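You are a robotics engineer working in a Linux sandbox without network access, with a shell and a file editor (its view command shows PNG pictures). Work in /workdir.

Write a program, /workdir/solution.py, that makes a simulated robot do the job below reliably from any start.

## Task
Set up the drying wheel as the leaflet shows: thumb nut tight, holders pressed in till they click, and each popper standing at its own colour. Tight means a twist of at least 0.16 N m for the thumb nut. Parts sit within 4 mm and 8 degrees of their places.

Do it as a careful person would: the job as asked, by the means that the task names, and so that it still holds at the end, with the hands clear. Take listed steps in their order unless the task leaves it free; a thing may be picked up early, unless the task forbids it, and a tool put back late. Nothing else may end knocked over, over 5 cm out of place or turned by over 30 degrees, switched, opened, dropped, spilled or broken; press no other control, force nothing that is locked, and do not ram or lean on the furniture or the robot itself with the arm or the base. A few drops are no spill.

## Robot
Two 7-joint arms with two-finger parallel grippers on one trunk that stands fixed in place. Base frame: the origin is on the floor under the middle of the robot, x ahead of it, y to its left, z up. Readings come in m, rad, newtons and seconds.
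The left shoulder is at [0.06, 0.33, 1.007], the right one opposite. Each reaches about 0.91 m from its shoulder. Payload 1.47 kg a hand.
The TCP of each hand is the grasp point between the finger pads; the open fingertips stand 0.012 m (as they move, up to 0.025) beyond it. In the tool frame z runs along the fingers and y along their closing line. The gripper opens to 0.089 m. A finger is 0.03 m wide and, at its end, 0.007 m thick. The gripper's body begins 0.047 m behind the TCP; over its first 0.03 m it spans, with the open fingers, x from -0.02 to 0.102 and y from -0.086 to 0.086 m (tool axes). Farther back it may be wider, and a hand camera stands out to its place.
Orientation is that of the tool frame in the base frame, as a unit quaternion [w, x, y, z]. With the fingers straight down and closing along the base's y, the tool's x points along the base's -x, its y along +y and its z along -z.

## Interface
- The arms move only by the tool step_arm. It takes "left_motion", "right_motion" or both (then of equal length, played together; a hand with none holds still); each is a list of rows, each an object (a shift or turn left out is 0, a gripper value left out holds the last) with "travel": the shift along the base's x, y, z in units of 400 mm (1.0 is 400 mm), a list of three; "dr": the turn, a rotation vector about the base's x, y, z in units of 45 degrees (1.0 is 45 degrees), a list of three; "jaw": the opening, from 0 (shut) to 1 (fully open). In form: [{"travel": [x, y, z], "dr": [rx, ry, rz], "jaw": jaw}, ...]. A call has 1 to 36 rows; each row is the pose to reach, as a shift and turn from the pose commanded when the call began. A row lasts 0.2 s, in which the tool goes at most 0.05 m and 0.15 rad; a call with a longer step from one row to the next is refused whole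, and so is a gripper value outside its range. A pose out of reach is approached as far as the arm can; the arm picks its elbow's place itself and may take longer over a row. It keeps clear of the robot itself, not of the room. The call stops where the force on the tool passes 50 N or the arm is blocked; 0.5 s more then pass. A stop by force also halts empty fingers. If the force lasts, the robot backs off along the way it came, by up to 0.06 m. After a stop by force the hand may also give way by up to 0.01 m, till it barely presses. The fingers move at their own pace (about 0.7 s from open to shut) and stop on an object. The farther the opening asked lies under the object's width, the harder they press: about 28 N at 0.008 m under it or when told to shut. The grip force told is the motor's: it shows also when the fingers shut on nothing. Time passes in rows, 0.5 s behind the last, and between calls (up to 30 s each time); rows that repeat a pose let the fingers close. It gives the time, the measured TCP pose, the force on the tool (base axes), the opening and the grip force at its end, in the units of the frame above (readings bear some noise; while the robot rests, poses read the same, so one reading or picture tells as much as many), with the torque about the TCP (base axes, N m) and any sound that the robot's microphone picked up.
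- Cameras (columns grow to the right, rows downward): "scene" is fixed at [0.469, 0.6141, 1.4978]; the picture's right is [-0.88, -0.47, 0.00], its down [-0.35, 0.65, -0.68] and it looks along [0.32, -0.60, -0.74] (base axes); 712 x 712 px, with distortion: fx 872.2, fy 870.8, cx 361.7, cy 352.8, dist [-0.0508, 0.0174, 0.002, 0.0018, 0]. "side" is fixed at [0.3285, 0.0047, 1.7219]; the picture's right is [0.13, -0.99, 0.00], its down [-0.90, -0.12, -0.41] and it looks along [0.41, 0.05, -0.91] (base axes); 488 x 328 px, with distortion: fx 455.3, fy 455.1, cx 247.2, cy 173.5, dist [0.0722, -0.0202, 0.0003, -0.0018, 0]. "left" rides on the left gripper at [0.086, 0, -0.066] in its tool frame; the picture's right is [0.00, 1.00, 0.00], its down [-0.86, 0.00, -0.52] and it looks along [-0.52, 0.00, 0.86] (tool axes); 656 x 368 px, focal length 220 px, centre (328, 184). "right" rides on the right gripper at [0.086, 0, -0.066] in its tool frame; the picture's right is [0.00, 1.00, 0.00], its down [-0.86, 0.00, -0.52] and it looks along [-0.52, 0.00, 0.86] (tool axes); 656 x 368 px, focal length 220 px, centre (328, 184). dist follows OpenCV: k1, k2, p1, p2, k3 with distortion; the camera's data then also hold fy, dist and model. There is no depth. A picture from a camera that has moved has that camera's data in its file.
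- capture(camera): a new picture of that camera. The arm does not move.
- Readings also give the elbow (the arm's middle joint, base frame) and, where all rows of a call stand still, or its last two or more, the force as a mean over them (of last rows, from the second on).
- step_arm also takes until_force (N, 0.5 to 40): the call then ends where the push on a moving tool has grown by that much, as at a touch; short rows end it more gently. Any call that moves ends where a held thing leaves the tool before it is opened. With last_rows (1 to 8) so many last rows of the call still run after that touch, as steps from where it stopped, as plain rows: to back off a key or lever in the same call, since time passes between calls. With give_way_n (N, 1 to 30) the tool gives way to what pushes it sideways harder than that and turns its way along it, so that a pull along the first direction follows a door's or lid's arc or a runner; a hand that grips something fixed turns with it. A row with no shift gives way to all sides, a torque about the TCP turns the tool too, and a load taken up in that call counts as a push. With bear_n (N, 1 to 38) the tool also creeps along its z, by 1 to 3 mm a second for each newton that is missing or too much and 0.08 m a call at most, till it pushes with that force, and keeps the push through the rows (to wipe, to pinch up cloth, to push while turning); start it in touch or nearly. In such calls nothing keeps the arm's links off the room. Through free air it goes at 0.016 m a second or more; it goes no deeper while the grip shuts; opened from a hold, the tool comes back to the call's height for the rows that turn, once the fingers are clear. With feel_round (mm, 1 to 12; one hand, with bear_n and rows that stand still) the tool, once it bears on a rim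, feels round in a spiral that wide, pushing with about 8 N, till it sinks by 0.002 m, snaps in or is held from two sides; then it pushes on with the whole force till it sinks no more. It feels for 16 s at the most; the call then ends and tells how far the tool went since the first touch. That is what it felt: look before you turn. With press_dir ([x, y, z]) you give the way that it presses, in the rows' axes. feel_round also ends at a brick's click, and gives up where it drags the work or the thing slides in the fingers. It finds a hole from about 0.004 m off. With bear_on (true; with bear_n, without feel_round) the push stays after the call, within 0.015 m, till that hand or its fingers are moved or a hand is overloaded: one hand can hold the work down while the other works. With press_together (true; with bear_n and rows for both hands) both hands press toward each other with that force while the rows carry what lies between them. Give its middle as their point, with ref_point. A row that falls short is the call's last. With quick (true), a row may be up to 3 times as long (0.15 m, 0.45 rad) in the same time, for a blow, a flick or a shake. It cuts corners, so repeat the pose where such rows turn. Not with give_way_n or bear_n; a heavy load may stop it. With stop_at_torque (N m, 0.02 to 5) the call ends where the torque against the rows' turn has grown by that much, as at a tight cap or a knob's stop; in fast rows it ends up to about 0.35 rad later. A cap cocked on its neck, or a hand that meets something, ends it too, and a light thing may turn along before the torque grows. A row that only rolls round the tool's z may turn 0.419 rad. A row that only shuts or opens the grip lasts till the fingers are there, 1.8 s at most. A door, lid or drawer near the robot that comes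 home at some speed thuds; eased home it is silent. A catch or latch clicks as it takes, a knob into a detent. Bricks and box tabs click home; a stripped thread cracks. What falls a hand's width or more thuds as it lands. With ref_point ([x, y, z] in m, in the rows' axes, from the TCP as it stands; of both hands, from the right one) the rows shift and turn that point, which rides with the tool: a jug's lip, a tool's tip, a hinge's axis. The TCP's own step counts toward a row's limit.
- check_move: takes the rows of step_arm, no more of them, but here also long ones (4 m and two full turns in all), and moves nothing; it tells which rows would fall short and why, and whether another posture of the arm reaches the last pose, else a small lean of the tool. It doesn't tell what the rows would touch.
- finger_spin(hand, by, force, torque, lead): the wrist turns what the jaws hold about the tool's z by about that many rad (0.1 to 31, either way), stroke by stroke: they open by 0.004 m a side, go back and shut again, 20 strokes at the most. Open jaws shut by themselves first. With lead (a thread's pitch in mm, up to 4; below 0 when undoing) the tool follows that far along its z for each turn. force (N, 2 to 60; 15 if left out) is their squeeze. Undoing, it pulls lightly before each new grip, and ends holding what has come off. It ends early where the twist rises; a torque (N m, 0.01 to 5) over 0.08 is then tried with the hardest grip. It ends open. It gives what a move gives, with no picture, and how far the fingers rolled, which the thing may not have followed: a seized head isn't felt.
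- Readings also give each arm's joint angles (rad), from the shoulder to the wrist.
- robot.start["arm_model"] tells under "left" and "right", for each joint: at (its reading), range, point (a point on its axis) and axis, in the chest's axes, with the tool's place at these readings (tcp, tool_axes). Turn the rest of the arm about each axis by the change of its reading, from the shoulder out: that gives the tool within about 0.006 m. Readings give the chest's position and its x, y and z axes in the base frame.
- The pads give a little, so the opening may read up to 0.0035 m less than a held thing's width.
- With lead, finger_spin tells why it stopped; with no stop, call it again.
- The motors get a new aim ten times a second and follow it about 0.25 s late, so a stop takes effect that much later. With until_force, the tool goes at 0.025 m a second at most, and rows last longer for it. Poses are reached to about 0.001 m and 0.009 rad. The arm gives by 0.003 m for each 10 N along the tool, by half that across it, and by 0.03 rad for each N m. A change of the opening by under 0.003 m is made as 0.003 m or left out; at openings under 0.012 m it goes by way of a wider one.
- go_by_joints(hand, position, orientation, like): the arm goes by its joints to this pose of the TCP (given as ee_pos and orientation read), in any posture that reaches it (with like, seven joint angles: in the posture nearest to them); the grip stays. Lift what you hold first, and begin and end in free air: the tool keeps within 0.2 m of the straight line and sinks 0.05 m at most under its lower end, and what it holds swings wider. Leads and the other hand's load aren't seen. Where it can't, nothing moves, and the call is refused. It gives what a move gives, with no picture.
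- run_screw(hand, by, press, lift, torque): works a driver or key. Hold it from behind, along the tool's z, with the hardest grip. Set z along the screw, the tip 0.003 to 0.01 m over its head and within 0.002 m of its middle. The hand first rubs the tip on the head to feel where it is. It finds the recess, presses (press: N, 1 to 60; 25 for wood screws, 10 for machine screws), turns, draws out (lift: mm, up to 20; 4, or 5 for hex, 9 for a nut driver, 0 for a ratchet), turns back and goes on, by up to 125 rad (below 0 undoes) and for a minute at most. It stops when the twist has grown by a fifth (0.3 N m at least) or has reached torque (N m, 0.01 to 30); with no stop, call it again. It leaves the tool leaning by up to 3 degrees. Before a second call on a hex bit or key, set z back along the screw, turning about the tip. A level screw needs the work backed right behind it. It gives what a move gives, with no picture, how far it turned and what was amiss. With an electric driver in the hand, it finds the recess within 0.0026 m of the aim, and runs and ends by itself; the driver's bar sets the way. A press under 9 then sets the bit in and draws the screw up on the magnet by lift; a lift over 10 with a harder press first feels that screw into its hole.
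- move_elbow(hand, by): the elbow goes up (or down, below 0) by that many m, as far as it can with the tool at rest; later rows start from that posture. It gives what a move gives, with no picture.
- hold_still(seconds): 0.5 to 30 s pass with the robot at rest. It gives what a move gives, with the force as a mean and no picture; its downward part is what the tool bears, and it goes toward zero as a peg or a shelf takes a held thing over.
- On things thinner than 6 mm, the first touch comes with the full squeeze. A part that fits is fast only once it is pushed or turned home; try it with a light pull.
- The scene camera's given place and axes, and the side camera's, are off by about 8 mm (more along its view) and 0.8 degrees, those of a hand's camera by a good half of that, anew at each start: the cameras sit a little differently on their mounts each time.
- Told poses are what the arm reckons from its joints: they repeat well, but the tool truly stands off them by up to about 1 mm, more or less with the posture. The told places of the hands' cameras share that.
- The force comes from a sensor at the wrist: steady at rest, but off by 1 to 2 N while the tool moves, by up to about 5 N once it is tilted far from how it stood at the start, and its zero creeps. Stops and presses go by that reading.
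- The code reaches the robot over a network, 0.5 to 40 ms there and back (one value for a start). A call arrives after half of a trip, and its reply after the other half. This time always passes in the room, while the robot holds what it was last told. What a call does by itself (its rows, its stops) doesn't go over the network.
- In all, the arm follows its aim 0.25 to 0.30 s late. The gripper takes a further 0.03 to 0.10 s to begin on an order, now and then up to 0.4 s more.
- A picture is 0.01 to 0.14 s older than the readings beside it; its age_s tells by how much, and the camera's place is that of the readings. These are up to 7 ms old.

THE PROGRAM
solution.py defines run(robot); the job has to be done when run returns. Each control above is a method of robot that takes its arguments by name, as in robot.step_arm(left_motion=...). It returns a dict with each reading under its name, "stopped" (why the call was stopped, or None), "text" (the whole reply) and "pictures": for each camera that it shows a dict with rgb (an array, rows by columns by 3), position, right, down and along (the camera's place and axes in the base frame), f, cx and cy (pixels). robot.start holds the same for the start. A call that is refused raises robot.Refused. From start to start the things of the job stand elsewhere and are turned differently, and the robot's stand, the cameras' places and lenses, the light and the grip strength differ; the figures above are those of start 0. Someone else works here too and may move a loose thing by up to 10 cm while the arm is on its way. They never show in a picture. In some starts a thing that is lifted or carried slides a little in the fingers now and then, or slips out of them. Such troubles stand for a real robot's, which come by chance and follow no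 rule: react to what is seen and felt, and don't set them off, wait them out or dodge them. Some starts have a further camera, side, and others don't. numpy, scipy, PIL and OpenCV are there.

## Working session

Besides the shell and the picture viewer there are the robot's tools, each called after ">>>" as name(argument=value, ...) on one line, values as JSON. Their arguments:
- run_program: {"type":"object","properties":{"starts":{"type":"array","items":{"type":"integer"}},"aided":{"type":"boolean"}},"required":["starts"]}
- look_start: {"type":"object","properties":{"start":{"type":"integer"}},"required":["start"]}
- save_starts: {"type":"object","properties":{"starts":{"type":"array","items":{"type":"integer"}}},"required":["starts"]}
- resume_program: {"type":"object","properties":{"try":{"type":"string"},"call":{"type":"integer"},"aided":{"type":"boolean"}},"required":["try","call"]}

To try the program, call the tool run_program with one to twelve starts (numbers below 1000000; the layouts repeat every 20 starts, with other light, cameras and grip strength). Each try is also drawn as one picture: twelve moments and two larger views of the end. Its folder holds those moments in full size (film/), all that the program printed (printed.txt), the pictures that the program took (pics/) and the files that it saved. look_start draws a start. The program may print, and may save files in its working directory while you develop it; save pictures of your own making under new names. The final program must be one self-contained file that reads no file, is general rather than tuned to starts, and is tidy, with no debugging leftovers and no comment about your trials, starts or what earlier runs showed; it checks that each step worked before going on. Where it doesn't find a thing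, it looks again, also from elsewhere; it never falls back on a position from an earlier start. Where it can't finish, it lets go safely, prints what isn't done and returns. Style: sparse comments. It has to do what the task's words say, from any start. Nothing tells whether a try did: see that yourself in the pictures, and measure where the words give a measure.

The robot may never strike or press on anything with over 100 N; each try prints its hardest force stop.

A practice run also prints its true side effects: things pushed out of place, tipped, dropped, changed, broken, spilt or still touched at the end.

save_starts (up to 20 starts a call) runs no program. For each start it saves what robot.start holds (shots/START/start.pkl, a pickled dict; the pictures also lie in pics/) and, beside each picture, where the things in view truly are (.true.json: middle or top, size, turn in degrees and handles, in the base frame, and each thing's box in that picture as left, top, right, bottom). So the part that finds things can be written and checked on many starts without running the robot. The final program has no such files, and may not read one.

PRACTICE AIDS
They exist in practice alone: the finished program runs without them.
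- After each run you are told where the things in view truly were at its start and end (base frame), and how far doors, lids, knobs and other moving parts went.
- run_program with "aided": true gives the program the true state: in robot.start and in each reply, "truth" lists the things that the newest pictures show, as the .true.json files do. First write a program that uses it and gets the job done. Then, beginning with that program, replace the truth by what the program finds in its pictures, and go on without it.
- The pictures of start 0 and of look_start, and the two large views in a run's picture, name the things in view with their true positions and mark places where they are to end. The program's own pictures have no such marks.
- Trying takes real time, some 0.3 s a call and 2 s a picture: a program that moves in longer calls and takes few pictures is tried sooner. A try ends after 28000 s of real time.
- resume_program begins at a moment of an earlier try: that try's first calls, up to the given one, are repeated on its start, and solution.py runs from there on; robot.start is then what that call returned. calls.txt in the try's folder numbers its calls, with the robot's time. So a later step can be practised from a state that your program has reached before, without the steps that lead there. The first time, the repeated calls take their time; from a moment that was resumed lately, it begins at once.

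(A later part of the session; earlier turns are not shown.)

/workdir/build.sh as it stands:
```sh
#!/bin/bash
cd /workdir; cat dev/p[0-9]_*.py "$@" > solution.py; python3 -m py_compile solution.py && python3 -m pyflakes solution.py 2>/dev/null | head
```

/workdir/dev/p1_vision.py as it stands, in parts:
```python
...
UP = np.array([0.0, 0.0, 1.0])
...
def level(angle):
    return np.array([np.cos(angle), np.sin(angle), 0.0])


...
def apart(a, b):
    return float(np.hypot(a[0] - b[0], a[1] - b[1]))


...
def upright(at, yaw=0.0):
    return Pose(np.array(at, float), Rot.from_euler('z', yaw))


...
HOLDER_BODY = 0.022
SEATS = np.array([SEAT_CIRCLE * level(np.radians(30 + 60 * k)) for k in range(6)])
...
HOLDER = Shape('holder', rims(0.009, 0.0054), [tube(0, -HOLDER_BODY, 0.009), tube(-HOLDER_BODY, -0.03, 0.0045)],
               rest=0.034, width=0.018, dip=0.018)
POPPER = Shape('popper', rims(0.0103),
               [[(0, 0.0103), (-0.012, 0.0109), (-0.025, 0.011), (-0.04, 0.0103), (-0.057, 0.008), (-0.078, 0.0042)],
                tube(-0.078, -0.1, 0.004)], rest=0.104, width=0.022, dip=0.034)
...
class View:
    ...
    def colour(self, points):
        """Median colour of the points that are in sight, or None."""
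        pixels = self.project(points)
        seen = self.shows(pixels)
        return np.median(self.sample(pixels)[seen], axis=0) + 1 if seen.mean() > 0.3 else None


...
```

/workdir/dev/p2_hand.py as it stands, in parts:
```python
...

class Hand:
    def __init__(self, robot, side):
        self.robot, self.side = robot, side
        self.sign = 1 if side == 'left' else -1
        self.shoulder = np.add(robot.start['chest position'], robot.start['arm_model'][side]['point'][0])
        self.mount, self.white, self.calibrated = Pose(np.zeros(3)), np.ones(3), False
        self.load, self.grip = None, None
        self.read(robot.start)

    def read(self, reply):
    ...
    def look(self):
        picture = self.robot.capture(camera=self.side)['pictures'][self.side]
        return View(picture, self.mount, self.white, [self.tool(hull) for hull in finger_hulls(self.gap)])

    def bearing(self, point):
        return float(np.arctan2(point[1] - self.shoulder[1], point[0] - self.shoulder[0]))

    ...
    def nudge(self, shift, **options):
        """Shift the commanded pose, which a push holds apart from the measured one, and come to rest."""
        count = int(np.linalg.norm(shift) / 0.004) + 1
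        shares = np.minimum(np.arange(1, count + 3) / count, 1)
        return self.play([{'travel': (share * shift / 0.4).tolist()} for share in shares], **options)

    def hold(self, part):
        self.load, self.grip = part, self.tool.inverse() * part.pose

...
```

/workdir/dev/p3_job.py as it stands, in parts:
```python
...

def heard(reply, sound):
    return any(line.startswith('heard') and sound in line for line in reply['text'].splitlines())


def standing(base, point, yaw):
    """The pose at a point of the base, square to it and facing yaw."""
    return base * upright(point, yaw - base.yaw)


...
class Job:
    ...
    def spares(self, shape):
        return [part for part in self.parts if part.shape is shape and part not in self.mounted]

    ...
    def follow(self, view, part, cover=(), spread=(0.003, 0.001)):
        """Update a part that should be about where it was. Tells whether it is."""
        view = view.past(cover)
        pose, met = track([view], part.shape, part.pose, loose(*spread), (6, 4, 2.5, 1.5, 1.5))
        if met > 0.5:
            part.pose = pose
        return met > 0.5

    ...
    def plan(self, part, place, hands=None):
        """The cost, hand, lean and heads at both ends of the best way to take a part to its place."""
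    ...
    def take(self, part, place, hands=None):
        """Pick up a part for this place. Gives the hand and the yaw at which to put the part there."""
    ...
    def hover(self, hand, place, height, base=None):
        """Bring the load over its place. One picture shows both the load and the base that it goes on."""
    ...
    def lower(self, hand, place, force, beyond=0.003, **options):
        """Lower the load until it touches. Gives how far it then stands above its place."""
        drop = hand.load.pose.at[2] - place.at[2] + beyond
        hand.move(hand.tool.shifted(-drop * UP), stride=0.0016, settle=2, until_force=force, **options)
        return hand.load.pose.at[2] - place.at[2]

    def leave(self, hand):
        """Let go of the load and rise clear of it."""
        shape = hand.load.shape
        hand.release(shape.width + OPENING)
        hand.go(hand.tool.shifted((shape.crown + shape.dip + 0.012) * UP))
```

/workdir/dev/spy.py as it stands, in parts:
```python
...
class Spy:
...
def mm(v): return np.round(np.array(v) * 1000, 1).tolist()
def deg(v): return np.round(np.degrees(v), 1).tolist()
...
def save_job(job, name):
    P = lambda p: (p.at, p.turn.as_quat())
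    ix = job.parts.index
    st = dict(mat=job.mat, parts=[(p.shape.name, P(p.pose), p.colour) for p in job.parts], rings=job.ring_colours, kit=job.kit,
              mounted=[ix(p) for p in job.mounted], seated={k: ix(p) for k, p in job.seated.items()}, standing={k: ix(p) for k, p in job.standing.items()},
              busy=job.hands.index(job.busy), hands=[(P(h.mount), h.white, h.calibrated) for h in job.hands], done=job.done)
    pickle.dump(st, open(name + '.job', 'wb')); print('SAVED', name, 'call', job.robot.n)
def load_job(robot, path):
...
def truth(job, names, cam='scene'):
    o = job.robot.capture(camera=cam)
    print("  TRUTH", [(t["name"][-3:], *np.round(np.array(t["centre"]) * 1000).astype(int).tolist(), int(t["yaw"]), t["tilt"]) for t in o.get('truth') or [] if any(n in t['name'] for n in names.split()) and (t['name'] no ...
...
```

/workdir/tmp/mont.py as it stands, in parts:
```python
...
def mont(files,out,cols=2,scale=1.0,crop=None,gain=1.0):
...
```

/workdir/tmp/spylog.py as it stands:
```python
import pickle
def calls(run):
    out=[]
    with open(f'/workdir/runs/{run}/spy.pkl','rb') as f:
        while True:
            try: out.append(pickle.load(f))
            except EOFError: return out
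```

```bash
cd /workdir; grep -v "until_force': 6\|follow holder" $(ls -d runs/* | tail -1)/printed.txt | cut -c1-230 | head -90
```

```text
=== seat 2 0 0 own
PLAN holder [657.0, 214.2, 782.9] -> [733.3, -7.7, 841.4] cost 0.97 left [16.0, -11.0, -26.6]
  #13 load holder met 0.75 d(tool) [-0.7, -0.2, 0.9] rot [-0.2, 1.6, -0.0] gap 0.0177
  #13 follow wheel True met 1.00 [676.8, 24.1, 819.1] d [-0.1, -0.6, -0.2] yaw -179.9 tilt 0.3
  #16 l 345.9 {'until_force': 3} [0.73, -0.0065, 0.8575] F [-0.3, -0.5, 0.1] M [0.05, -0.1, 0.03] gap 0.0177 TOUCH 9 
  lower -> 4.2
   own [0.2, 0.3, 4.0] [-0.9  0.5  2.6] False
   own [-0.1, 0.4, 3.8] [ 0.6 -0.1  4.1] False
   own [-0.3, 0.2, 3.6] [-0.2  0.3  5.8] False
   own [-0.2, 0.2, 3.1] [-1.6  0.9  8.1] False
   own [-0.1, 0.6, 3.0] [-0.8  0.   8.5] False
   own [-0.2, 0.6, 2.8] [-0.1  0.3 10.2] False
   own [-0.4, 0.6, 2.5] [-0.1 -0.3 12. ] False
   own [-0.2, 0.3, 2.0] [-0.8  0.2 13.8] False
   own [-0.2, 0.2, 1.5] [ 0.6 -0.4 15.4] False
   own [-0.2, 0.3, 1.5] [-0.4  0.3 17.5] False
   own [-0.2, 0.2, 0.4] [-0.8  0.5 18.6] False
   own [-0.1, 0.3, 0.2] [-0.8 -0.1 20.5] False
   own [-0.2, 0.3, -0.1] [-0.5  0.5 22. ] False
   own [-0.2, 0.2, -0.9] [-0.2 -0.1 23.6] False
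   unload [ 4.5 -2.3  8.9]
   unload [ 3.2 -1.3  5.1]
   unload [ 1.7 -0.8  3. ]
   unload [ 1.1 -1.1  2.8]
   unload [ 0.5 -0.4  0.9]
  #38 follow wheel True met 1.00 [676.1, 24.2, 819.1] d [-0.7, 0.1, -0.1] yaw 179.9 tilt 0.2
  TRUTH [('tor', 676, 25, 801, -90, 0), ('eel', 676, 25, 823, -90, 0), ('der', 733, -8, 830, -100, 4)]
=== seat 3 0 0 give
PLAN holder [587.0, 214.5, 782.9] -> [732.4, 56.7, 841.0] cost 0.76 left [12.0, -12.4, -2.1]
  #53 load holder met 0.79 d(tool) [-0.2, -0.0, -0.3] rot [-0.1, 0.8, 0.0] gap 0.0177
  #53 follow wheel True met 1.00 [676.5, 24.2, 819.2] d [0.4, 0.0, 0.2] yaw 179.9 tilt 0.1
  #56 l 392.8 {'until_force': 3} [0.73, 0.0557, 0.8585] F [-0.4, -0.8, 0.1] M [0.11, -0.06, 0.03] gap 0.0172 TOUCH 6 
  lower -> 7.4
  #57 l 394.4 {'bear_n': 8, 'give_way_n': 1.5} [0.7303, 0.0555, 0.8556] F [-2.9, 0.2, 7.3] M [0.11, 0.03, 0.02] gap 0.0172  
   above [0.3, -1.3, 4.5]
  #58 l 396.0 {'bear_n': 14, 'give_way_n': 1.5} [0.7305, 0.0552, 0.8546] F [-3.1, 0.4, 13.2] M [0.11, 0.01, 0.01] gap 0.0172  
   above [0.5, -1.6, 3.5]
  #59 l 397.6 {'bear_n': 20, 'give_way_n': 1.5} [0.7308, 0.0552, 0.8526] F [-1.1, -0.2, 17.7] M [0.1, -0.11, 0.01] gap 0.0172  
   above [0.9, -1.7, 1.5]
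  #60 l 399.2 {'bear_n': 26, 'give_way_n': 1.5} [0.7312, 0.0552, 0.8487] F [-3.1, 0.9, 24.3] M [0.06, -0.03, -0.05] gap 0.0172  ['heard: snap']
   above [1.4, -1.7, -2.4]
   unload [ 2.5 -1.6  9.5]
   unload [ 1.5 -0.7  5.1]
   unload [ 1.6 -0.1  3. ]
   unload [0.  0.1 1. ]
  #67 follow wheel True met 1.00 [676.6, 23.9, 819.6] d [0.1, -0.3, 0.3] yaw 179.6 tilt 0.2
  TRUTH [('tor', 676, 25, 801, -90, 0), ('eel', 676, 25, 823, -91, 0), ('der', 733, -9, 830, -100, 4), ('der', 733, 57, 826, -73, 0)]
=== seat 1 0 0 own
PLAN holder [586.8, 159.4, 783.1] -> [676.1, -41.0, 841.7] cost 0.69 left [8.0, -8.0, -51.1]
  #82 load holder met 0.81 d(tool) [-0.8, -0.1, 0.3] rot [-0.0, 1.2, 0.0] gap 0.0177
  #82 follow wheel True met 1.00 [676.0, 24.4, 819.1] d [-0.6, 0.4, -0.5] yaw 179.5 tilt 0.3
  #85 l 428.1 {'until_force': 3} [0.6749, -0.0392, 0.8569] F [0.1, 1.1, -0.1] M [0.09, -0.06, 0.02] gap 0.0177 TOUCH 6 
  lower -> 6.5
   own [0.3, 0.3, 5.3] [0.2 0.7 2.3] False
   own [0.4, 0.4, 3.9] [-0.2  0.8  3.7] False
   own [0.7, 0.5, 3.6] [-0.9  1.3  5.5] False
   own [0.6, 0.6, 3.3] [-0.1  0.8  7. ] False
   own [0.8, 0.9, 2.6] [-0.7  1.4  8.9] False
   own [0.7, 0.9, 2.4] [0.  0.3 9.9] False
   own [0.8, 0.8, 1.6] [-0.7  0.8 11.4] False
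   own [0.8, 0.8, 1.1] [-1.8  1.5 13.9] False
   own [1.0, 0.8, 0.6] [-1.6  0.6 14.8] False
   own [1.1, 1.0, 0.2] [ 0.  -0.1 16.3] False
  #96 l 441.3 {} [0.6754, -0.0384, 0.8471] F [0.7, -0.8, 14.3] M [0.02, -0.04, 0.01] gap 0.0177  ['heard: snap']
   own [1.0, 0.9, -3.3] [ 0.8 -0.7 14.8] True
   unload [ 2.3 -2.   6. ]
   unload [ 2.5 -1.7  3.3]
   unload [ 0.1 -0.5  3. ]
   unload [ 0.6 -0.5 -0.5]
  #103 follow wheel True met 0.96 [676.2, 24.8, 819.2] d [0.2, 0.4, 0.2] yaw 180.0 tilt 0.2
  TRUTH [('tor', 676, 25, 801, -90, 0), ('eel', 676, 25, 823, -90, 0), ('der', 733, -8, 830, -100, 4), ('der', 733, 57, 826, -73, 0), ('der', 676, -40, 826, -132, 1)]
=== seat 4 0 0 give
PLAN holder [656.7, 159.1, 782.7] -> [676.2, 89.9, 841.0] cost 0.12 left [0.0, -56.0, -51.3]
  #118 load holder met 0.86 d(tool) [-0.4, -0.2, 0.1] rot [-0.1, 0.7, 0.0] gap 0.0177
  #118 follow wheel True met 1.00 [676.9, 24.8, 819.9] d [0.7, -0.0, 0.6] yaw -179.9 tilt 0.3
  #121 l 469.5 {'until_force': 3} [0.678, 0.0888, 0.8552] F [0.0, -0.2, 0.7] M [0.07, -0.01, 0.02] gap 0.0177 TOUCH 8 
  lower -> 5.5
  #122 l 471.1 {'bear_n': 8, 'give_way_n': 1.5} [0.6784, 0.0888, 0.8536] F [-1.6, 1.3, 7.5] M [0.12, 0.07, 0.0] gap 0.0177  
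   above [1.1, -0.3, 3.9]
  #123 l 472.7 {'bear_n': 14, 'give_way_n': 1.5} [0.6786, 0.0891, 0.8525] F [-0.6, 0.3, 12.7] M [0.11, 0.05, 0.0] gap 0.0177  
   above [1.4, 0.0, 2.8]
  #124 l 474.3 {'bear_n': 20, 'give_way_n': 1.5} [0.6789, 0.089, 0.8511] F [-1.1, 0.8, 18.3] M [0.11, 0.08, -0.01] gap 0.0177  
   above [1.7, -0.1, 1.4]
  #125 l 475.9 {'bear_n': 26, 'give_way_n': 1.5} [0.6797, 0.0881, 0.8488] F [-0.8, 0.1, 24.3] M [0.07, 0.06, -0.01] gap 0.0177  
   above [2.6, -1.1, -0.9]
  #126 l 477.5 {'bear_n': 32, 'give_way_n': 1.5} [0.6798, 0.0879, 0.8435] F [-3.9, 1.1, 31.2] M [0.02, 0.15, -0.04] gap 0.0177  
   above [2.7, -1.3, -6.2]
   unload [ 3.8 -3.3  8. ]
   unload [ 2.4 -2.4  4.4]
   unload [ 1.3 -2.2  1.8]
```

```bash
cd /workdir; cat > dev/exp2.py <<'E'
def own(job, hand, tare, place, gain, top=36):
    origin = hand.tool.at
    for i in range(24):
        F = hand.force - tare
        u = hand.tool.axis * [1, 1, 0]
        err = (origin - hand.tool.at) * [1, 1, 0]
        shift = np.array([F[0], F[1], 0]) * 0.0002 + gain * err - 0.003 * (UP + 0.7 * u + 0.08 * level(hand.bearing(origin)))
        o = hand.nudge(shift); print('   own', mm(hand.load.pose.at - place.at), (hand.force - tare).round(1), heard(o, 'snap'), end='')
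        t = job.robot.capture(camera='left')['truth']
        print([(x['name'][-3:], *np.round(np.array(x['centre']) * 1000).astype(int).tolist(), x['tilt']) for x in t if x['name'][-3:] in ('tor', 'eel') or x['name'][-3:] == 'der' and apart(x['centre'], place.at) < 0.02])
        if heard(o, 'snap') or F[2] > top: break
def unload(hand, tare):
    for i in range(6):
        F = hand.force - tare
        if np.linalg.norm(F) < 2: break
        u = hand.tool.axis * [1, 1, 0]
        hand.nudge(np.array([F[0], F[1], 0]) * 0.00025 + 0.0008 * F[2] * (UP + 0.7 * u)); print('   unload', (hand.force - tare).round(1))
def run(robot):
    robot.start = {**pickle.load(open('/workdir/shots/0/start.pkl', 'rb')), **robot.hold_still(seconds=0.5)}
    job = load_job(Spy(robot), '/workdir/runs/009_start0/c.job')
    hand = job.busy
    for k, gain in ((4, 0.5), (2, 0.5)):
        print('=== seat', k)
        place = lambda yaw=0: standing(job.wheel.pose, SEATS[k] + HOLDER_BODY * UP, yaw)
        holder = min(job.spares(HOLDER), key=lambda p: job.plan(p, place(), [hand])[0])
        hand, yaw = job.take(holder, place(), [hand])
        job.hover(hand, lambda: place(yaw), 0.008 + 0.005, job.wheel)
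        tare = hand.force
        r = job.lower(hand, place(yaw), 3)
        own(job, hand, tare, place(), gain)
        if k == 4:
            print('more'); 
            for i in range(7):
                u = hand.tool.axis * [1, 1, 0]; F = hand.force - tare
                if F[2] > 38: break
                hand.nudge(np.array([F[0], F[1], 0]) * 0.0002 - 0.005 * (UP + 0.7 * u + 0.08 * level(hand.bearing(hand.tool.at)))); print(mm(hand.load.pose.at - place().at), (hand.force - tare).round(1), end=''); truth(job, 'wheel motor holder', 'left')
        unload(hand, tare)
        job.leave(hand); job.mounted += [holder]; job.seated[k] = holder
        truth(job, 'wheel motor holder')
E
./build.sh dev/spy.py dev/exp2.py
```

```text
(no output)
```

>>> resume_program(try="009_start0", call=128, aided=true)

```text
start 0: the program ran to its end; ended at 420 s after 102 calls; force stops 0; side effects: none; picture: runs/012_start0/film.png
truly, at the start (base frame, m): turner motor middle [0.676, 0.025, 0.801], turned -90.0 degrees; drying wheel middle [0.756, -0.155, 0.761], turned -150.0 degrees; clamp collar middle [0.596, -0.11, 0.753], turned -90.0 degrees; popper middle [0.741, 0.215, 0.806], turned 60.0 degrees; popper middle [0.811, 0.27, 0.806], turned 85.0 degrees; popper middle [0.741, 0.16, 0.806], turned 110.0 degrees; popper middle [0.811, 0.16, 0.806], turned 60.0 degrees; popper middle [0.811, 0.215, 0.806], turned 85.0 degrees; popper middle [0.741, 0.27, 0.806], turned 110.0 degrees; thumb nut middle [0.596, -0.185, 0.757], turned -90.0 degrees; lure holder middle [0.656, 0.27, 0.768], turned -90.0 degrees; lure holder middle [0.656, 0.215, 0.768], turned -90.0 degrees; lure holder middle [0.656, 0.16, 0.768], turned -90.0 degrees; lure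 holder middle [0.586, 0.27, 0.768], turned -90.0 degrees; lure holder middle [0.586, 0.215, 0.768], turned -90.0 degrees; lure holder middle [0.586, 0.16, 0.768], turned -90.0 degrees
truly, at the end (base frame, m): turner motor middle [0.676, 0.025, 0.801], turned -90.0 degrees; drying wheel middle [0.676, 0.025, 0.823], turned -85.0 degrees; clamp collar middle [0.676, 0.025, 0.839], turned 46.0 degrees; popper middle [0.741, 0.215, 0.806], turned 60.0 degrees; popper middle [0.811, 0.27, 0.806], turned 85.0 degrees; popper middle [0.741, 0.16, 0.806], turned 110.0 degrees; popper middle [0.811, 0.16, 0.806], turned 60.0 degrees; popper middle [0.811, 0.215, 0.806], turned 85.0 degrees; popper middle [0.741, 0.27, 0.806], turned 110.0 degrees; thumb nut middle [0.676, 0.025, 0.851], turned -65.0 degrees; lure holder middle [0.656, 0.27, 0.768], turned -90.0 degrees; lure holder middle [0.735, -0.002, 0.826], turned -96.0 degrees; lure holder middle [0.656, 0.16, 0.768], turned -90.0 degrees; lure holder middle [0.586, 0.27, 0.768], turned -90.0 degrees; lure holder middle [0.67, 0.09, 0.826], turned -129.0 degrees; lure holder middle [0.586, 0.16, 0.768], turned -90.0 degrees
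6} [0.6515, 0.2148, 0.7935] F [-0.5, -0.5, -0.4] M [0.06, -0.1, 0.03] gap 0.0355  
  #59 follow holder True met 0.82 [655.6, 214.6, 782.1] d [-0.4, 0.1, -0.2] yaw 0.0 tilt 0.0
  #65 load holder met 0.70 d(tool) [-0.9, 0.2, 0.1] rot [0.0, 1.8, 0.0] gap 0.0177
  #65 follow wheel True met 1.00 [675.8, 24.6, 819.3] d [-1.4, 0.5, -0.1] yaw -175.1 tilt 0.1
  #68 load holder met 0.81 d(tool) [-0.5, -0.2, 0.4] rot [0.1, 0.6, 0.0] gap 0.0177
  #68 follow wheel True met 1.00 [676.2, 24.7, 819.2] d [0.4, 0.0, -0.1] yaw -174.9 tilt 0.2
  #71 l 397.7 {'until_force': 3} [0.7327, -0.0017, 0.8583] F [-0.3, -0.7, 0.3] M [0.08, -0.07, 0.03] gap 0.0177 TOUCH 8 
  lower -> 4.2
   own [-0.2, -0.2, 3.8] [-1.6  0.7  3.9] False[('tor', 676, 25, 801, 0), ('eel', 676, 25, 823, 1), ('der', 736, -3, 833, 3)]
   own [-0.3, 0.1, 3.3] [0.2 0.1 5.4] False[('tor', 676, 25, 801, 0), ('eel', 676, 25, 823, 1), ('der', 736, -3, 832, 2)]
   own [-0.5, 0.0, 2.5] [ 0.4 -0.3  7.7] False[('tor', 676, 25, 801, 0), ('eel', 676, 25, 823, 1), ('der', 736, -3, 831, 2)]
   own [-0.6, 0.0, 2.2] [0.3 0.4 9.8] False[('tor', 676, 25, 801, 0), ('eel', 676, 25, 823, 1), ('der', 735, -3, 831, 2)]
   own [-0.1, 0.0, 1.7] [-0.5  0.9 12.4] False[('tor', 676, 25, 801, 0), ('eel', 676, 25, 823, 1), ('der', 736, -3, 831, 3)]
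   own [-0.2, -0.0, 1.1] [ 1.   0.2 13.7] False[('tor', 676, 25, 801, 0), ('eel', 677, 25, 823, 1), ('der', 736, -3, 831, 3)]
   own [-0.2, -0.1, 0.9] [ 0.3  0.  16.6] False[('tor', 676, 25, 801, 0), ('eel', 677, 25, 823, 1), ('der', 736, -3, 830, 3)]
   own [-0.1, -0.3, -0.0] [-0.3  0.4 17.9] False[('tor', 676, 25, 801, 0), ('eel', 677, 25, 823, 1), ('der', 736, -3, 829, 3)]
   own [-0.3, -0.4, -0.1] [ 0.5  0.2 20.2] False[('tor', 676, 25, 801, 0), ('eel', 677, 25, 823, 2), ('der', 736, -3, 829, 3)]
   own [-0.1, -0.4, -0.8] [-1.   1.  22.9] False[('tor', 676, 25, 801, 0), ('eel', 677, 25, 823, 2), ('der', 736, -3, 829, 3)]
   own [-0.1, -0.3, -1.3] [-1.7  0.8 25.9] False[('tor', 676, 25, 801, 0), ('eel', 677, 25, 823, 2), ('der', 736, -3, 828, 3)]
  #94 l 412.7 {} [0.7319, -0.0015, 0.849] F [1.1, -1.1, 23.7] M [0.03, -0.26, -0.01] gap 0.0168  ['heard: snap']
   own [-0.6, -0.2, -5.0] [ 1.4 -0.5 24.5] True[('tor', 676, 25, 801, 0), ('eel', 677, 25, 823, 2), ('der', 735, -3, 825, 2)]
   unload [ 2.9 -1.3  7.4]
   unload [ 3.  -1.4  2.1]
   unload [-0.2  0.4  0.9]
  TRUTH [('tor', 676, 25, 801, -90, 0), ('eel', 676, 25, 823, -85, 0), ('der', 735, -2, 826, -96, 0), ('der', 670, 90, 826, -129, 1)]
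```

```bash
cd /workdir; grep -v "until_force': 6\|follow holder" $(ls -d runs/* | tail -1)/printed.txt | cut -c1-200 | head -32
```

```text
=== seat 4
PLAN holder [587.0, 214.5, 782.9] -> [677.0, 89.8, 841.0] cost 0.05 left [0.0, -12.4, -51.3]
  #13 load holder met 0.82 d(tool) [0.1, 0.1, 0.4] rot [-0.1, 0.7, 0.0] gap 0.0177
  #13 follow wheel True met 1.00 [677.2, 24.1, 819.4] d [0.3, -0.6, 0.1] yaw -179.9 tilt 0.3
  #16 l 345.5 {'until_force': 3} [0.6783, 0.0888, 0.8533] F [-0.2, 0.1, 0.6] M [0.07, -0.02, 0.01] gap 0.0177 TOUCH 7 
  lower -> 5.2
   own [0.2, 0.6, 4.9] [0.  1.1 3.6] False[('tor', 676, 25, 801, 0), ('eel', 677, 25, 823, 1), ('der', 678, 89, 832, 2)]
   own [0.5, 0.4, 4.1] [-0.6  1.6  5.6] False[('tor', 676, 25, 801, 0), ('eel', 677, 25, 823, 1), ('der', 678, 89, 832, 2)]
   own [0.6, 0.5, 3.6] [-0.8  1.   8.2] False[('tor', 676, 25, 801, 0), ('eel', 677, 25, 823, 1), ('der', 678, 89, 831, 2)]
   own [0.7, 0.5, 3.1] [-1.   0.5 11.4] False[('tor', 676, 25, 801, 0), ('eel', 677, 25, 823, 1), ('der', 678, 89, 830, 2)]
   own [0.8, 0.7, 2.0] [-0.8  1.3 13.8] False[('tor', 676, 25, 801, 0), ('eel', 677, 25, 823, 1), ('der', 679, 89, 829, 2)]
   own [0.8, 0.7, 1.6] [ 0.   1.1 16. ] False[('tor', 676, 25, 801, 0), ('eel', 677, 25, 823, 2), ('der', 679, 89, 829, 1)]
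   own [1.1, 0.4, 0.9] [-1.   1.4 18.8] False[('tor', 676, 25, 801, 0), ('eel', 677, 25, 823, 2), ('der', 679, 89, 828, 1)]
   own [1.1, 0.4, 0.4] [-0.2  1.3 21.1] False[('tor', 676, 25, 801, 0), ('eel', 677, 25, 823, 2), ('der', 679, 89, 828, 1)]
  #33 l 356.7 {} [0.6788, 0.0892, 0.8444] F [0.6, 0.3, 19.9] M [0.05, 0.05, 0.03] gap 0.0177  ['heard: snap']
   own [0.8, 0.9, -3.7] [ 0.7  0.7 20.3] True[('tor', 676, 25, 801, 0), ('eel', 677, 25, 823, 2), ('der', 679, 90, 825, 1)]
more
[0.9, 1.0, -4.4] [-1.2  1.5 25.9]  TRUTH [('tor', 676, 25, 801, -90, 0), ('eel', 677, 25, 823, -92, 2), ('der', 679, 90, 824, -129, 2)]
[1.1, 0.9, -4.7] [-1.3  1.6 30.7]  TRUTH [('tor', 676, 25, 801, -90, 0), ('eel', 677, 25, 823, -92, 1), ('der', 679, 90, 825, -129, 1)]
[1.2, 0.9, -4.7] [-3.8  2.4 37.5]  TRUTH [('tor', 676, 25, 801, -90, 0), ('eel', 677, 25, 823, -92, 1), ('der', 679, 90, 825, -129, 1)]
[1.2, 0.9, -4.8] [-4.3  2.7 43.3]  TRUTH [('tor', 676, 25, 801, -90, 0), ('eel', 677, 25, 823, -92, 1), ('der', 679, 90, 825, -129, 1)]
   unload [ 2.3 -3.9  2.6]
   unload [ 1.7 -3.2  0.9]
   unload [ 1.1 -2.4  1.2]
   unload [-0.4 -2.4  0.7]
   unload [ 0.4 -2.8 -0.6]
   unload [-0.8 -1.7  0. ]
  TRUTH [('tor', 676, 25, 801, -90, 0), ('eel', 676, 25, 823, -85, 0), ('der', 671, 90, 826, -129, 1)]
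=== seat 2
PLAN holder [657.0, 214.2, 782.9] -> [733.6, -8.3, 841.5] cost 0.97 left [16.0, -11.0, -26.7]
  #65 load holder met 0.70 d(tool) [-0.9, 0.2, 0.1] rot [0.0, 1.8, 0.0] gap 0.0177
  #65 follow wheel True met 1.00 [675.8, 24.6, 819.3] d [-1.4, 0.5, -0.1] yaw -175.1 tilt 0.1
```

```bash
cd /workdir; python3 - <<'E'
s=open('dev/p2_hand.py').read()
s=s.replace("""    def hold(self, part):""","""    def press(self, most, onward):
        \"\"\"Push straight down in small steps until a click, the force most, or until onward(force) is false.
        The arm would give outward under the load, so each step also leans against that. Tells whether it clicked.\"\"\"
        start, rest, told = self.tool.at, self.force, np.zeros(3)
        flat = np.array([1, 1, 0])
        way = -(UP + 0.7 * self.tool.axis * flat + 0.08 * level(self.bearing(start)))
        clicked = False
        for _ in range(25):
            push = self.force - rest
            if clicked or push[2] > most or not onward(push[2]):
                break
            shift = 0.0035 * way + (0.0002 * push + 0.5 * (start - self.tool.at)) * flat
            reply = self.nudge(shift)
            told += shift
            clicked = heard(reply, 'snap') or heard(reply, 'click')
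            if reply['stopped']:
                return clicked
        self.nudge(self.tool.at - start - told + 0.0001 * max(self.force[2] - rest[2], 0) * UP)
        return clicked

    def hold(self, part):""")
s=s.replace("""class Hand:""","""def heard(reply, sound):
    return any(line.startswith('heard') and sound in line for line in reply['text'].splitlines())


class Hand:""")
open('dev/p2_hand.py','w').write(s)
s=open('dev/p3_job.py').read()
s=s.replace("""def heard(reply, sound):
    return any(line.startswith('heard') and sound in line for line in reply['text'].splitlines())


""","")
open('dev/p3_job.py','w').write(s)
E
cat > dev/exp2.py <<'E'
def mine(job, hand, name):
    t = job.robot.capture(camera=hand.side)['truth']; p = hand.load.pose
    c = p((0, 0, -0.015 if name == 'der' else -0.047))
    print('   in hand', mm(c), deg(p.tilt), [(*np.round(np.array(x['centre']) * 1000).astype(int).tolist(), x['tilt']) for x in t if x['name'][-3:] == name and apart(x['centre'], c) < 0.02])
def run(robot):
    robot.start = {**pickle.load(open('/workdir/shots/0/start.pkl', 'rb')), **robot.hold_still(seconds=0.5)}
    job = load_job(Spy(robot), '/workdir/runs/009_start0/c.job')
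    hand = job.busy
    seats = sorted(range(6), key=lambda k: -apart(job.wheel.pose(SEATS[k]), hand.shoulder))
    for k in seats:
        print('=== seat', k)
        place = lambda yaw=0: standing(job.wheel.pose, SEATS[k] + HOLDER_BODY * UP, yaw)
        holder = min(job.spares(HOLDER), key=lambda p: job.plan(p, place(), [hand])[0])
        hand, yaw = job.take(holder, place(), [hand])
        job.hover(hand, lambda: place(yaw), 0.008 + 0.005, job.wheel)
        mine(job, hand, 'der')
        r = job.lower(hand, place(yaw), 3)
        rest = hand.force
        def onward(f): print('   ', mm(hand.load.pose.at - place().at), (hand.force - rest).round(1)) if f > 15 else 0; return True
        c = hand.press(40, onward); print('   click', c, mm(hand.load.pose.at - place().at), (hand.force - rest).round(1))
        job.leave(hand); job.mounted += [holder]; job.seated[k] = holder
        v = hand.look()
        job.follow(v, job.wheel, [p for p in job.mounted if p.top > job.wheel.pose.at[2] + 0.02 and p is not job.motor], (0.003, 0.001, 0.01, 0.05))
        holder.pose = place(yaw); job.follow(v, holder, (), (0.002, 0.003))
    truth(job, 'wheel motor holder')
    save_job(job, 'd')
    for k in seats[:3]:
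        print('=== popper', k)
        holder = job.seated[k]; holder.pose = standing(job.wheel.pose, SEATS[k] + HOLDER_BODY * UP, 0)
        place = lambda yaw=0: upright(holder.pose.at + 0.08 * UP, yaw)
        popper = min(job.spares(POPPER), key=lambda p: np.linalg.norm(np.log(p.colour / p.colour.sum()) - np.log(job.ring_colours[k] / job.ring_colours[k].sum())))
        hand, yaw = job.take(popper, place(), [hand])
        job.hover(hand, lambda: place(yaw), 0.020 + 0.012, holder)
        mine(job, hand, 'per')
        r = job.lower(hand, place(yaw), 2.5, 0.01)
        mine(job, hand, 'per')
        job.leave(hand); job.mounted += [popper]; job.standing[k] = popper
        job.follow(hand.look(), popper, (), (0.003, 0.003, 0.03))
        truth(job, 'wheel popper')
E
./build.sh dev/spy.py dev/exp2.py
```

```text
(no output)
```

>>> resume_program(try="009_start0", call=128, aided=true)

```text
start 0: the program crashed; ended at 450 s after 104 calls; force stops 0; side effects: none; picture: runs/013_start0/film.png
truly, at the start (base frame, m): turner motor middle [0.676, 0.025, 0.801], turned -90.0 degrees; drying wheel middle [0.756, -0.155, 0.761], turned -150.0 degrees; clamp collar middle [0.596, -0.11, 0.753], turned -90.0 degrees; popper middle [0.741, 0.215, 0.806], turned 60.0 degrees; popper middle [0.811, 0.27, 0.806], turned 85.0 degrees; popper middle [0.741, 0.16, 0.806], turned 110.0 degrees; popper middle [0.811, 0.16, 0.806], turned 60.0 degrees; popper middle [0.811, 0.215, 0.806], turned 85.0 degrees; popper middle [0.741, 0.27, 0.806], turned 110.0 degrees; thumb nut middle [0.596, -0.185, 0.757], turned -90.0 degrees; lure holder middle [0.656, 0.27, 0.768], turned -90.0 degrees; lure holder middle [0.656, 0.215, 0.768], turned -90.0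 degrees; lure holder middle [0.656, 0.16, 0.768], turned -90.0 degrees; lure holder middle [0.586, 0.27, 0.768], turned -90.0 degrees; lure holder middle [0.586, 0.215, 0.768], turned -90.0 degrees; lure holder middle [0.586, 0.16, 0.768], turned -90.0 degrees
truly, at the end (base frame, m): turner motor middle [0.676, 0.025, 0.801], turned -90.0 degrees; drying wheel middle [0.676, 0.024, 0.823], turned -90.0 degrees; clamp collar middle [0.676, 0.025, 0.839], turned 43.0 degrees; popper middle [0.741, 0.215, 0.806], turned 60.0 degrees; popper middle [0.811, 0.27, 0.806], turned 85.0 degrees; popper middle [0.741, 0.16, 0.806], turned 110.0 degrees; popper middle [0.811, 0.16, 0.806], turned 60.0 degrees; popper middle [0.811, 0.215, 0.806], turned 85.0 degrees; popper middle [0.741, 0.27, 0.806], turned 110.0 degrees; thumb nut middle [0.676, 0.025, 0.851], turned -65.0 degrees; lure holder middle [0.656, 0.27, 0.768], turned -90.0 degrees; lure holder middle [0.732, -0.008, 0.826], turned -99.0 degrees; lure holder middle [0.671, 0.073, 0.828], turned -7.0 degrees; lure holder middle [0.586, 0.27, 0.768], turned -90.0 degrees; lure holder middle [0.732, 0.057, 0.826], turned -77.0 degrees; lure holder middle [0.676, -0.041, 0.826], turned -132.0 degrees
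e': 6} [0.5841, 0.1602, 0.7908] F [-0.2, -0.5, -0.2] M [0.07, -0.03, 0.02] gap 0.0355  
  #70 follow holder True met 0.84 [585.6, 159.8, 782.1] d [-0.2, 0.4, -0.3] yaw 0.0 tilt 0.0
  #76 load holder met 0.81 d(tool) [-0.6, 0.1, 0.3] rot [-0.1, 1.7, -0.0] gap 0.0177
  #76 follow wheel True met 1.00 [675.7, 24.1, 819.2] d [-0.6, 0.3, -0.1] yaw 179.6 tilt 0.2
   in hand [675.6, -41.3, 839.9] 0.4 [(676, -42, 841, 1)]
  #80 l 420.8 {'until_force': 3} [0.675, -0.04, 0.8564] F [0.1, 1.7, -0.5] M [0.12, -0.03, 0.01] gap 0.0177 TOUCH 6 
  lower -> 5.7
    [0.4, 0.6, 0.4] [-0.9  1.6 16. ]
  #87 l 429.2 {} [0.6752, -0.0394, 0.8474] F [0.3, 2.2, 14.5] M [0.09, -0.08, 0.01] gap 0.0177  ['heard: snap']
   click True [0.6, -0.0, -1.5] [-0.1 -1.6 -1.8]
  #91 follow wheel True met 0.96 [676.0, 23.8, 819.1] d [0.3, -0.4, -0.1] yaw -179.4 tilt 0.2
  #91 follow holder True met 0.84 [675.9, -40.8, 839.1] d [-0.7, 0.4, -2.2] yaw -51.1 tilt 0.2
=== seat 4
PLAN holder [656.7, 159.1, 782.7] -> [675.3, 88.8, 841.0] cost 0.12 left [0.0, -56.0, -51.4]
  #95 follow holder True met 0.85 [656.0, 160.0, 782.4] d [-0.7, 0.9, -0.3] yaw 0.0 tilt 0.0
  #98 l 444.6 {'until_force': 6} [0.6552, 0.1599, 0.7894] F [0.1, -0.3, -0.5] M [0.04, 0.0, 0.01] gap 0.036  
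  #99 follow holder True met 0.85 [655.7, 160.5, 782.3] d [-0.3, 0.5, -0.1] yaw 0.0 tilt 0.0
  #103 l 449.8 {} [0.675, 0.089, 0.9024] F [0.0, -0.4, -0.5] M [0.04, 0.0, 0.0] gap 0.0 stopped in row 3 (left hand): the held thing left the tool; the commanded pose is now the measured one 
Traceback (most recent call last):
  File "solution.py", line 1033, in run
    job.hover(hand, lambda: place(yaw), 0.008 + 0.005, job.wheel)
    ~~~~~~~~~^^^^^^^^^^^^^^^^^^^^^^^^^^^^^^^^^^^^^^^^^^^^^^^^^^^^
  File "solution.py", line 919, in hover
    self.travel(hand, hand.placing(place().shifted(height * UP)))
    ~~~~~~~~~~~^^^^^^^^^^^^^^^^^^^^^^^^^^^^^^^^^^^^^^^^^^^^^^^^^^
  File "solution.py", line 660, in travel
    hand.go(tool.shifted((height - tool.at[2]) * UP), gap if tool is goal else None)
    ~~~~~~~^^^^^^^^^^^^^^^^^^^^^^^^^^^^^^^^^^^^^^^^^^^^^^^^^^^^^^^^^^^^^^^^^^^^^^^^^
  File "solution.py", line 545, in go
    raise Trouble('the %s hand was stopped on its way' % self.side)
<run_path>.Trouble: the left hand was stopped on its way
```

```bash
cd /workdir; grep "===\|in hand\|click\|lower\|load\|SAVED\|TRUTH" $(ls -d runs/* | tail -1)/printed.txt | cut -c1-260 | head -40
```

```text
=== seat 2
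  #13 load holder met 0.74 d(tool) [-1.0, -0.0, 0.2] rot [-0.1, 1.3, 0.0] gap 0.0177
   in hand [733.6, -8.4, 839.3] 0.5 [(734, -8, 841, 1)]
  lower -> 4.6
   click True [-0.3, 0.9, -2.5] [-0.1  0.6 -2. ]
=== seat 3
  #46 load holder met 0.78 d(tool) [0.4, 0.0, -0.1] rot [-0.1, 1.1, 0.0] gap 0.0177
   in hand [733.4, 56.6, 839.8] 0.1 [(733, 57, 841, 1)]
  lower -> 5.4
   click True [-0.6, -0.1, -1.5] [ 0.5  0.5 -1.9]
=== seat 1
  #76 load holder met 0.81 d(tool) [-0.6, 0.1, 0.3] rot [-0.1, 1.7, -0.0] gap 0.0177
   in hand [675.6, -41.3, 839.9] 0.4 [(676, -42, 841, 1)]
  lower -> 5.7
   click True [0.6, -0.0, -1.5] [-0.1 -1.6 -1.8]
=== seat 4
```

```bash
cd /workdir; ls runs/013_start0/film; python3 - <<'E'
import sys; sys.path.insert(0,'/workdir/tmp')
from spylog import *; from mont import *
C=calls('013_start0')
for i in range(99,len(C)):
    if C[i][0]!='capture': o=C[i][2]; print(i,o['t'],len(C[i][1]['left_motion']),C[i][1]['left_motion'][-1]['travel'],o['left_ee_pos'],o['left_contact_force'],o['left_finger_gap'],o['left_finger_force'],o['stopped'])
print(C[-1][2]['text'])
E
```

```text
00_321s.png
01_338s.png
02_338s.png
03_357s.png
04_377s.png
05_377s.png
06_398s.png
07_398s.png
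08_419s.png
09_441s.png
10_441s.png
11_450s.pngTraceback (most recent call last):
  File "<stdin>", line 5, in <module>
KeyError: 'travel'
```

View /workdir/runs/013_start0/film.png

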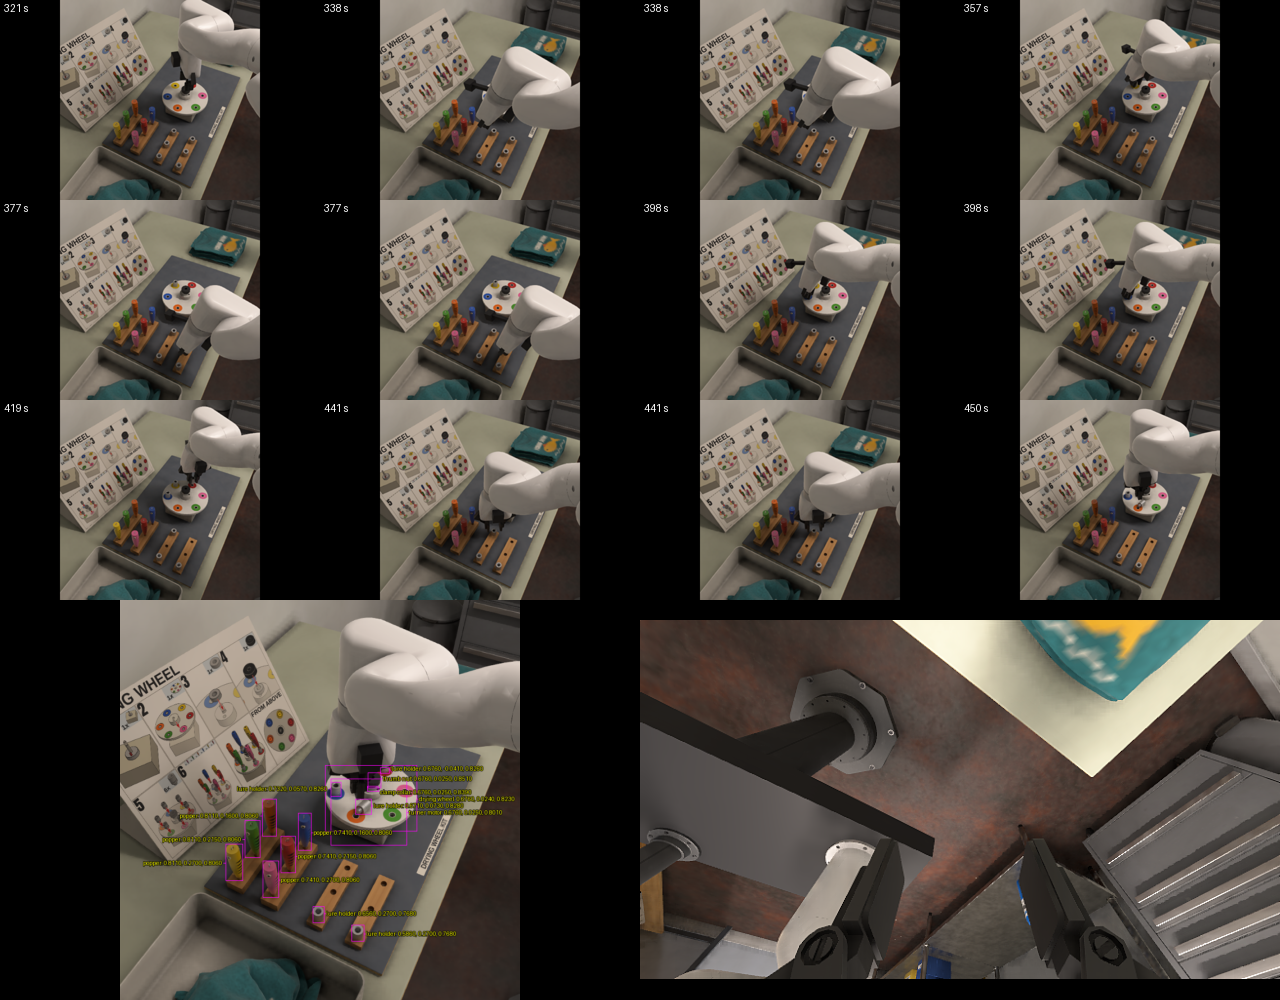

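```bash
cd /workdir; python3 - <<'E'
import sys; sys.path.insert(0,'/workdir/tmp')
from spylog import *; from mont import *
import numpy as np
C=calls('013_start0')
for i in list(range(71,76))+list(range(99,len(C))):
    if C[i][0]!='capture': o=C[i][2]; r=C[i][1]['left_motion']; print(i,o['t'],len(r),np.round(np.array(r[-1].get('travel',[0,0,0]))*400,1),o['left_ee_pos'],o['left_contact_force'],o['left_finger_gap'],o['left_finger_force'],o['stopped'])
print(C[-1][2]['text'][:300])
E
```

```text
71 410.3 2 [0 0 0] [0.5841, 0.1601, 0.7909] [-0.3, -0.5, 0.0] 0.0177 27.8 None
72 411.7 4 [ 0.  0. 25.] [0.5837, 0.1601, 0.8157] [-0.2, -0.4, -0.4] 0.0177 28.1 None
73 413.1 4 [ 0.   0.  95.8] [0.5841, 0.1596, 0.9121] [-0.2, -0.4, -0.7] 0.0177 28.3 None
74 415.3 7 [  91.  -199.5   -0.6] [0.6755, -0.0399, 0.9111] [-0.1, -0.4, -0.4] 0.0177 28.1 None
75 416.6 3 [ -0.4  -0.  -47.8] [0.6746, -0.0397, 0.8629] [-0.3, -0.5, -0.4] 0.0177 28.1 None
100 445.8 2 [0 0 0] [0.6552, 0.1599, 0.7895] [0.2, -0.4, -0.3] 0.0177 27.5 None
101 447.2 4 [ 0.  0. 25.] [0.6554, 0.1602, 0.8144] [0.3, -0.4, -0.8] 0.0177 28.2 None
102 448.6 4 [ 0.   0.  88.2] [0.6556, 0.1599, 0.903] [0.0, -0.3, -0.6] 0.0177 27.9 None
103 449.8 3 [ 19.9 -71.2  -0.4] [0.675, 0.089, 0.9024] [0.0, -0.4, -0.5] 0.0 22.3 stopped in row 3 (left hand): the held thing left the tool; the commanded pose is now the measured one
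t: 449.8
left_ee_pos: [0.675, 0.089, 0.9024]
left_orientation: [0.004, 0.901, -0.434, 0.0]
left_contact_force: [0.0, -0.4, -0.5]
left_moment: [0.04, 0.0, 0.0]
left_finger_gap: 0.0
left_finger_force: 22.3
left_joint angles: [0.25, 0.744, 0.195, 1.171, -0.133, 1.239, -0.459]
left_elbow: [0.286, 0.2621
```

```bash
cd /workdir; sed -i '0,/    for k in seats:/s//    for k in seats[:3]:/' dev/exp2.py; ./build.sh dev/spy.py dev/exp2.py
```

```text
(no output)
```

>>> resume_program(try="009_start0", call=128, aided=true)

```text
start 0: the program crashed; ended at 453 s after 107 calls; force stops 0; side effects: dw lure1 is still touched; picture: runs/014_start0/film.png
truly, at the start (base frame, m): turner motor middle [0.676, 0.025, 0.801], turned -90.0 degrees; drying wheel middle [0.756, -0.155, 0.761], turned -150.0 degrees; clamp collar middle [0.596, -0.11, 0.753], turned -90.0 degrees; popper middle [0.741, 0.215, 0.806], turned 60.0 degrees; popper middle [0.811, 0.27, 0.806], turned 85.0 degrees; popper middle [0.741, 0.16, 0.806], turned 110.0 degrees; popper middle [0.811, 0.16, 0.806], turned 60.0 degrees; popper middle [0.811, 0.215, 0.806], turned 85.0 degrees; popper middle [0.741, 0.27, 0.806], turned 110.0 degrees; thumb nut middle [0.596, -0.185, 0.757], turned -90.0 degrees; lure holder middle [0.656, 0.27, 0.768], turned -90.0 degrees; lure holder middle [0.656, 0.215, 0.768], turned -90.0 degrees; lure holder middle [0.656, 0.16, 0.768], turned -90.0 degrees; lure holder middle [0.586, 0.27, 0.768], turned -90.0 degrees; lure holder middle [0.586, 0.215, 0.768], turned -90.0 degrees; lure holder middle [0.586, 0.16, 0.768], turned -90.0 degrees
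truly, at the end (base frame, m): turner motor middle [0.676, 0.025, 0.801], turned -90.0 degrees; drying wheel middle [0.676, 0.025, 0.823], turned -89.0 degrees; clamp collar middle [0.676, 0.025, 0.839], turned 43.0 degrees; popper middle [0.741, 0.215, 0.806], turned 60.0 degrees; popper middle [0.732, -0.006, 0.905], turned 73.0 degrees; popper middle [0.741, 0.16, 0.806], turned 110.0 degrees; popper middle [0.811, 0.16, 0.806], turned 60.0 degrees; popper middle [0.811, 0.215, 0.806], turned 85.0 degrees; popper middle [0.741, 0.27, 0.806], turned 110.0 degrees; thumb nut middle [0.676, 0.025, 0.851], turned -65.0 degrees; lure holder middle [0.656, 0.27, 0.768], turned -90.0 degrees; lure holder middle [0.733, -0.007, 0.826], turned -95.0 degrees; lure holder middle [0.656, 0.16, 0.768], turned -90.0 degrees; lure holder middle [0.586, 0.27, 0.768], turned -90.0 degrees; lure holder middle [0.731, 0.058, 0.826], turned -72.0 degrees; lure holder middle [0.677, -0.041, 0.826], turned -133.0 degrees
PLAN holder [586.8, 159.4, 783.1] -> [677.1, -41.2, 841.6] cost 0.74 left [8.0, -8.0, -51.0]
  #66 follow holder True met 0.86 [585.8, 159.7, 782.6] d [-1.0, 0.3, -0.4] yaw 0.0 tilt 0.0
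  #69 l 410.5 {'until_force': 6} [0.5836, 0.1602, 0.7905] F [-0.4, -0.5, -0.1] M [0.07, -0.06, 0.02] gap 0.036  
  #70 follow holder True met 0.81 [585.3, 159.9, 782.2] d [-0.5, 0.2, -0.5] yaw 0.0 tilt 0.0
  #76 load holder met 0.79 d(tool) [-0.6, 0.1, 0.8] rot [0.0, 1.2, -0.0] gap 0.0177
  #76 follow wheel True met 1.00 [675.5, 24.0, 819.1] d [-0.4, 0.3, -0.3] yaw -179.0 tilt 0.3
   in hand [676.6, -41.2, 839.1] 0.4 [(677, -42, 841, 1)]
  #80 l 422.7 {'until_force': 3} [0.6761, -0.0392, 0.8551] F [0.0, -0.1, 0.4] M [0.06, -0.01, 0.01] gap 0.0177 TOUCH 9 
  lower -> 4.4
    [0.1, 1.2, -0.3] [-0.8  1.5 16. ]
  #87 l 431.1 {} [0.6762, -0.0386, 0.8469] F [0.6, -0.4, 15.9] M [0.08, -0.07, 0.0] gap 0.0177  ['heard: snap']
   click True [-0.3, 1.0, -2.7] [ 1.   1.  -1.5]
  #91 follow wheel True met 0.95 [675.7, 24.1, 818.9] d [0.1, 0.2, -0.2] yaw -178.6 tilt 0.1
  #91 follow holder True met 0.69 [676.8, -40.3, 839.2] d [-0.4, 0.5, -1.9] yaw -51.0 tilt 0.1
  TRUTH [('tor', 676, 25, 801, -90, 0), ('eel', 676, 25, 823, -89, 0), ('der', 733, -7, 826, -95, 0), ('der', 731, 58, 826, -72, 0), ('der', 677, -41, 826, -133, 1)]
SAVED d call 92
=== popper 2
PLAN popper [812.3, 268.5, 852.7] -> [732.7, -6.9, 921.1] cost 1.47 left [24.0, -14.7, -26.6]
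  #96 follow popper True met 0.77 [811.2, 269.6, 853.1] d [-1.1, 1.1, 0.4] yaw 0.0 tilt 0.0
  #99 l 445.3 {'until_force': 6} [0.8057, 0.271, 0.8477] F [-0.5, -0.5, -0.5] M [0.06, -0.1, 0.06] gap 0.0399  
  #100 follow popper True met 0.63 [812.0, 269.6, 853.6] d [0.8, -0.1, 0.5] yaw 0.0 tilt 0.0
  #106 load popper met 0.79 d(tool) [-1.2, -0.1, 0.4] rot [0.1, 0.2, -0.0] gap 0.0216
  #106 follow holder False met 0.00 [732.7, -6.9, 841.1] d [0.0, 0.0, 0.0] yaw 0.0 tilt 0.1
Traceback (most recent call last):
  File "solution.py", line 1051, in run
    job.hover(hand, lambda: place(yaw), 0.020 + 0.012, holder)
    ~~~~~~~~~^^^^^^^^^^^^^^^^^^^^^^^^^^^^^^^^^^^^^^^^^^^^^^^^^
  File "solution.py", line 927, in hover
    raise Trouble('the %s is not where it was seen' % base.shape.name)
<run_path>.Trouble: the holder is not where it was seen
```

```bash
cd /workdir; sed -n '/SAVED/,$p' $(ls -d runs/* | tail -1)/printed.txt | cut -c1-220 | head -30
```

```text
SAVED d call 92
=== popper 2
PLAN popper [812.3, 268.5, 852.7] -> [732.7, -6.9, 921.1] cost 1.47 left [24.0, -14.7, -26.6]
  #96 follow popper True met 0.77 [811.2, 269.6, 853.1] d [-1.1, 1.1, 0.4] yaw 0.0 tilt 0.0
  #99 l 445.3 {'until_force': 6} [0.8057, 0.271, 0.8477] F [-0.5, -0.5, -0.5] M [0.06, -0.1, 0.06] gap 0.0399  
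  #100 follow popper True met 0.63 [812.0, 269.6, 853.6] d [0.8, -0.1, 0.5] yaw 0.0 tilt 0.0
  #106 load popper met 0.79 d(tool) [-1.2, -0.1, 0.4] rot [0.1, 0.2, -0.0] gap 0.0216
  #106 follow holder False met 0.00 [732.7, -6.9, 841.1] d [0.0, 0.0, 0.0] yaw 0.0 tilt 0.1
Traceback (most recent call last):
  File "solution.py", line 1051, in run
    job.hover(hand, lambda: place(yaw), 0.020 + 0.012, holder)
    ~~~~~~~~~^^^^^^^^^^^^^^^^^^^^^^^^^^^^^^^^^^^^^^^^^^^^^^^^^
  File "solution.py", line 927, in hover
    raise Trouble('the %s is not where it was seen' % base.shape.name)
<run_path>.Trouble: the holder is not where it was seen
```

```bash
cd /workdir; python3 - <<'E'
import sys; sys.path.insert(0,'/workdir/tmp')
from spylog import *; from mont import *
C=calls('014_start0')
ims=[C[i][2]['pictures']['left']['rgb'][...,::-1].copy() for i in (96,100,106,91)]
mont(ims,'tmp/a.png',2,scale=2,crop=(170,90,490,368),gain=1.2)
E
```

```text
(no output)
```

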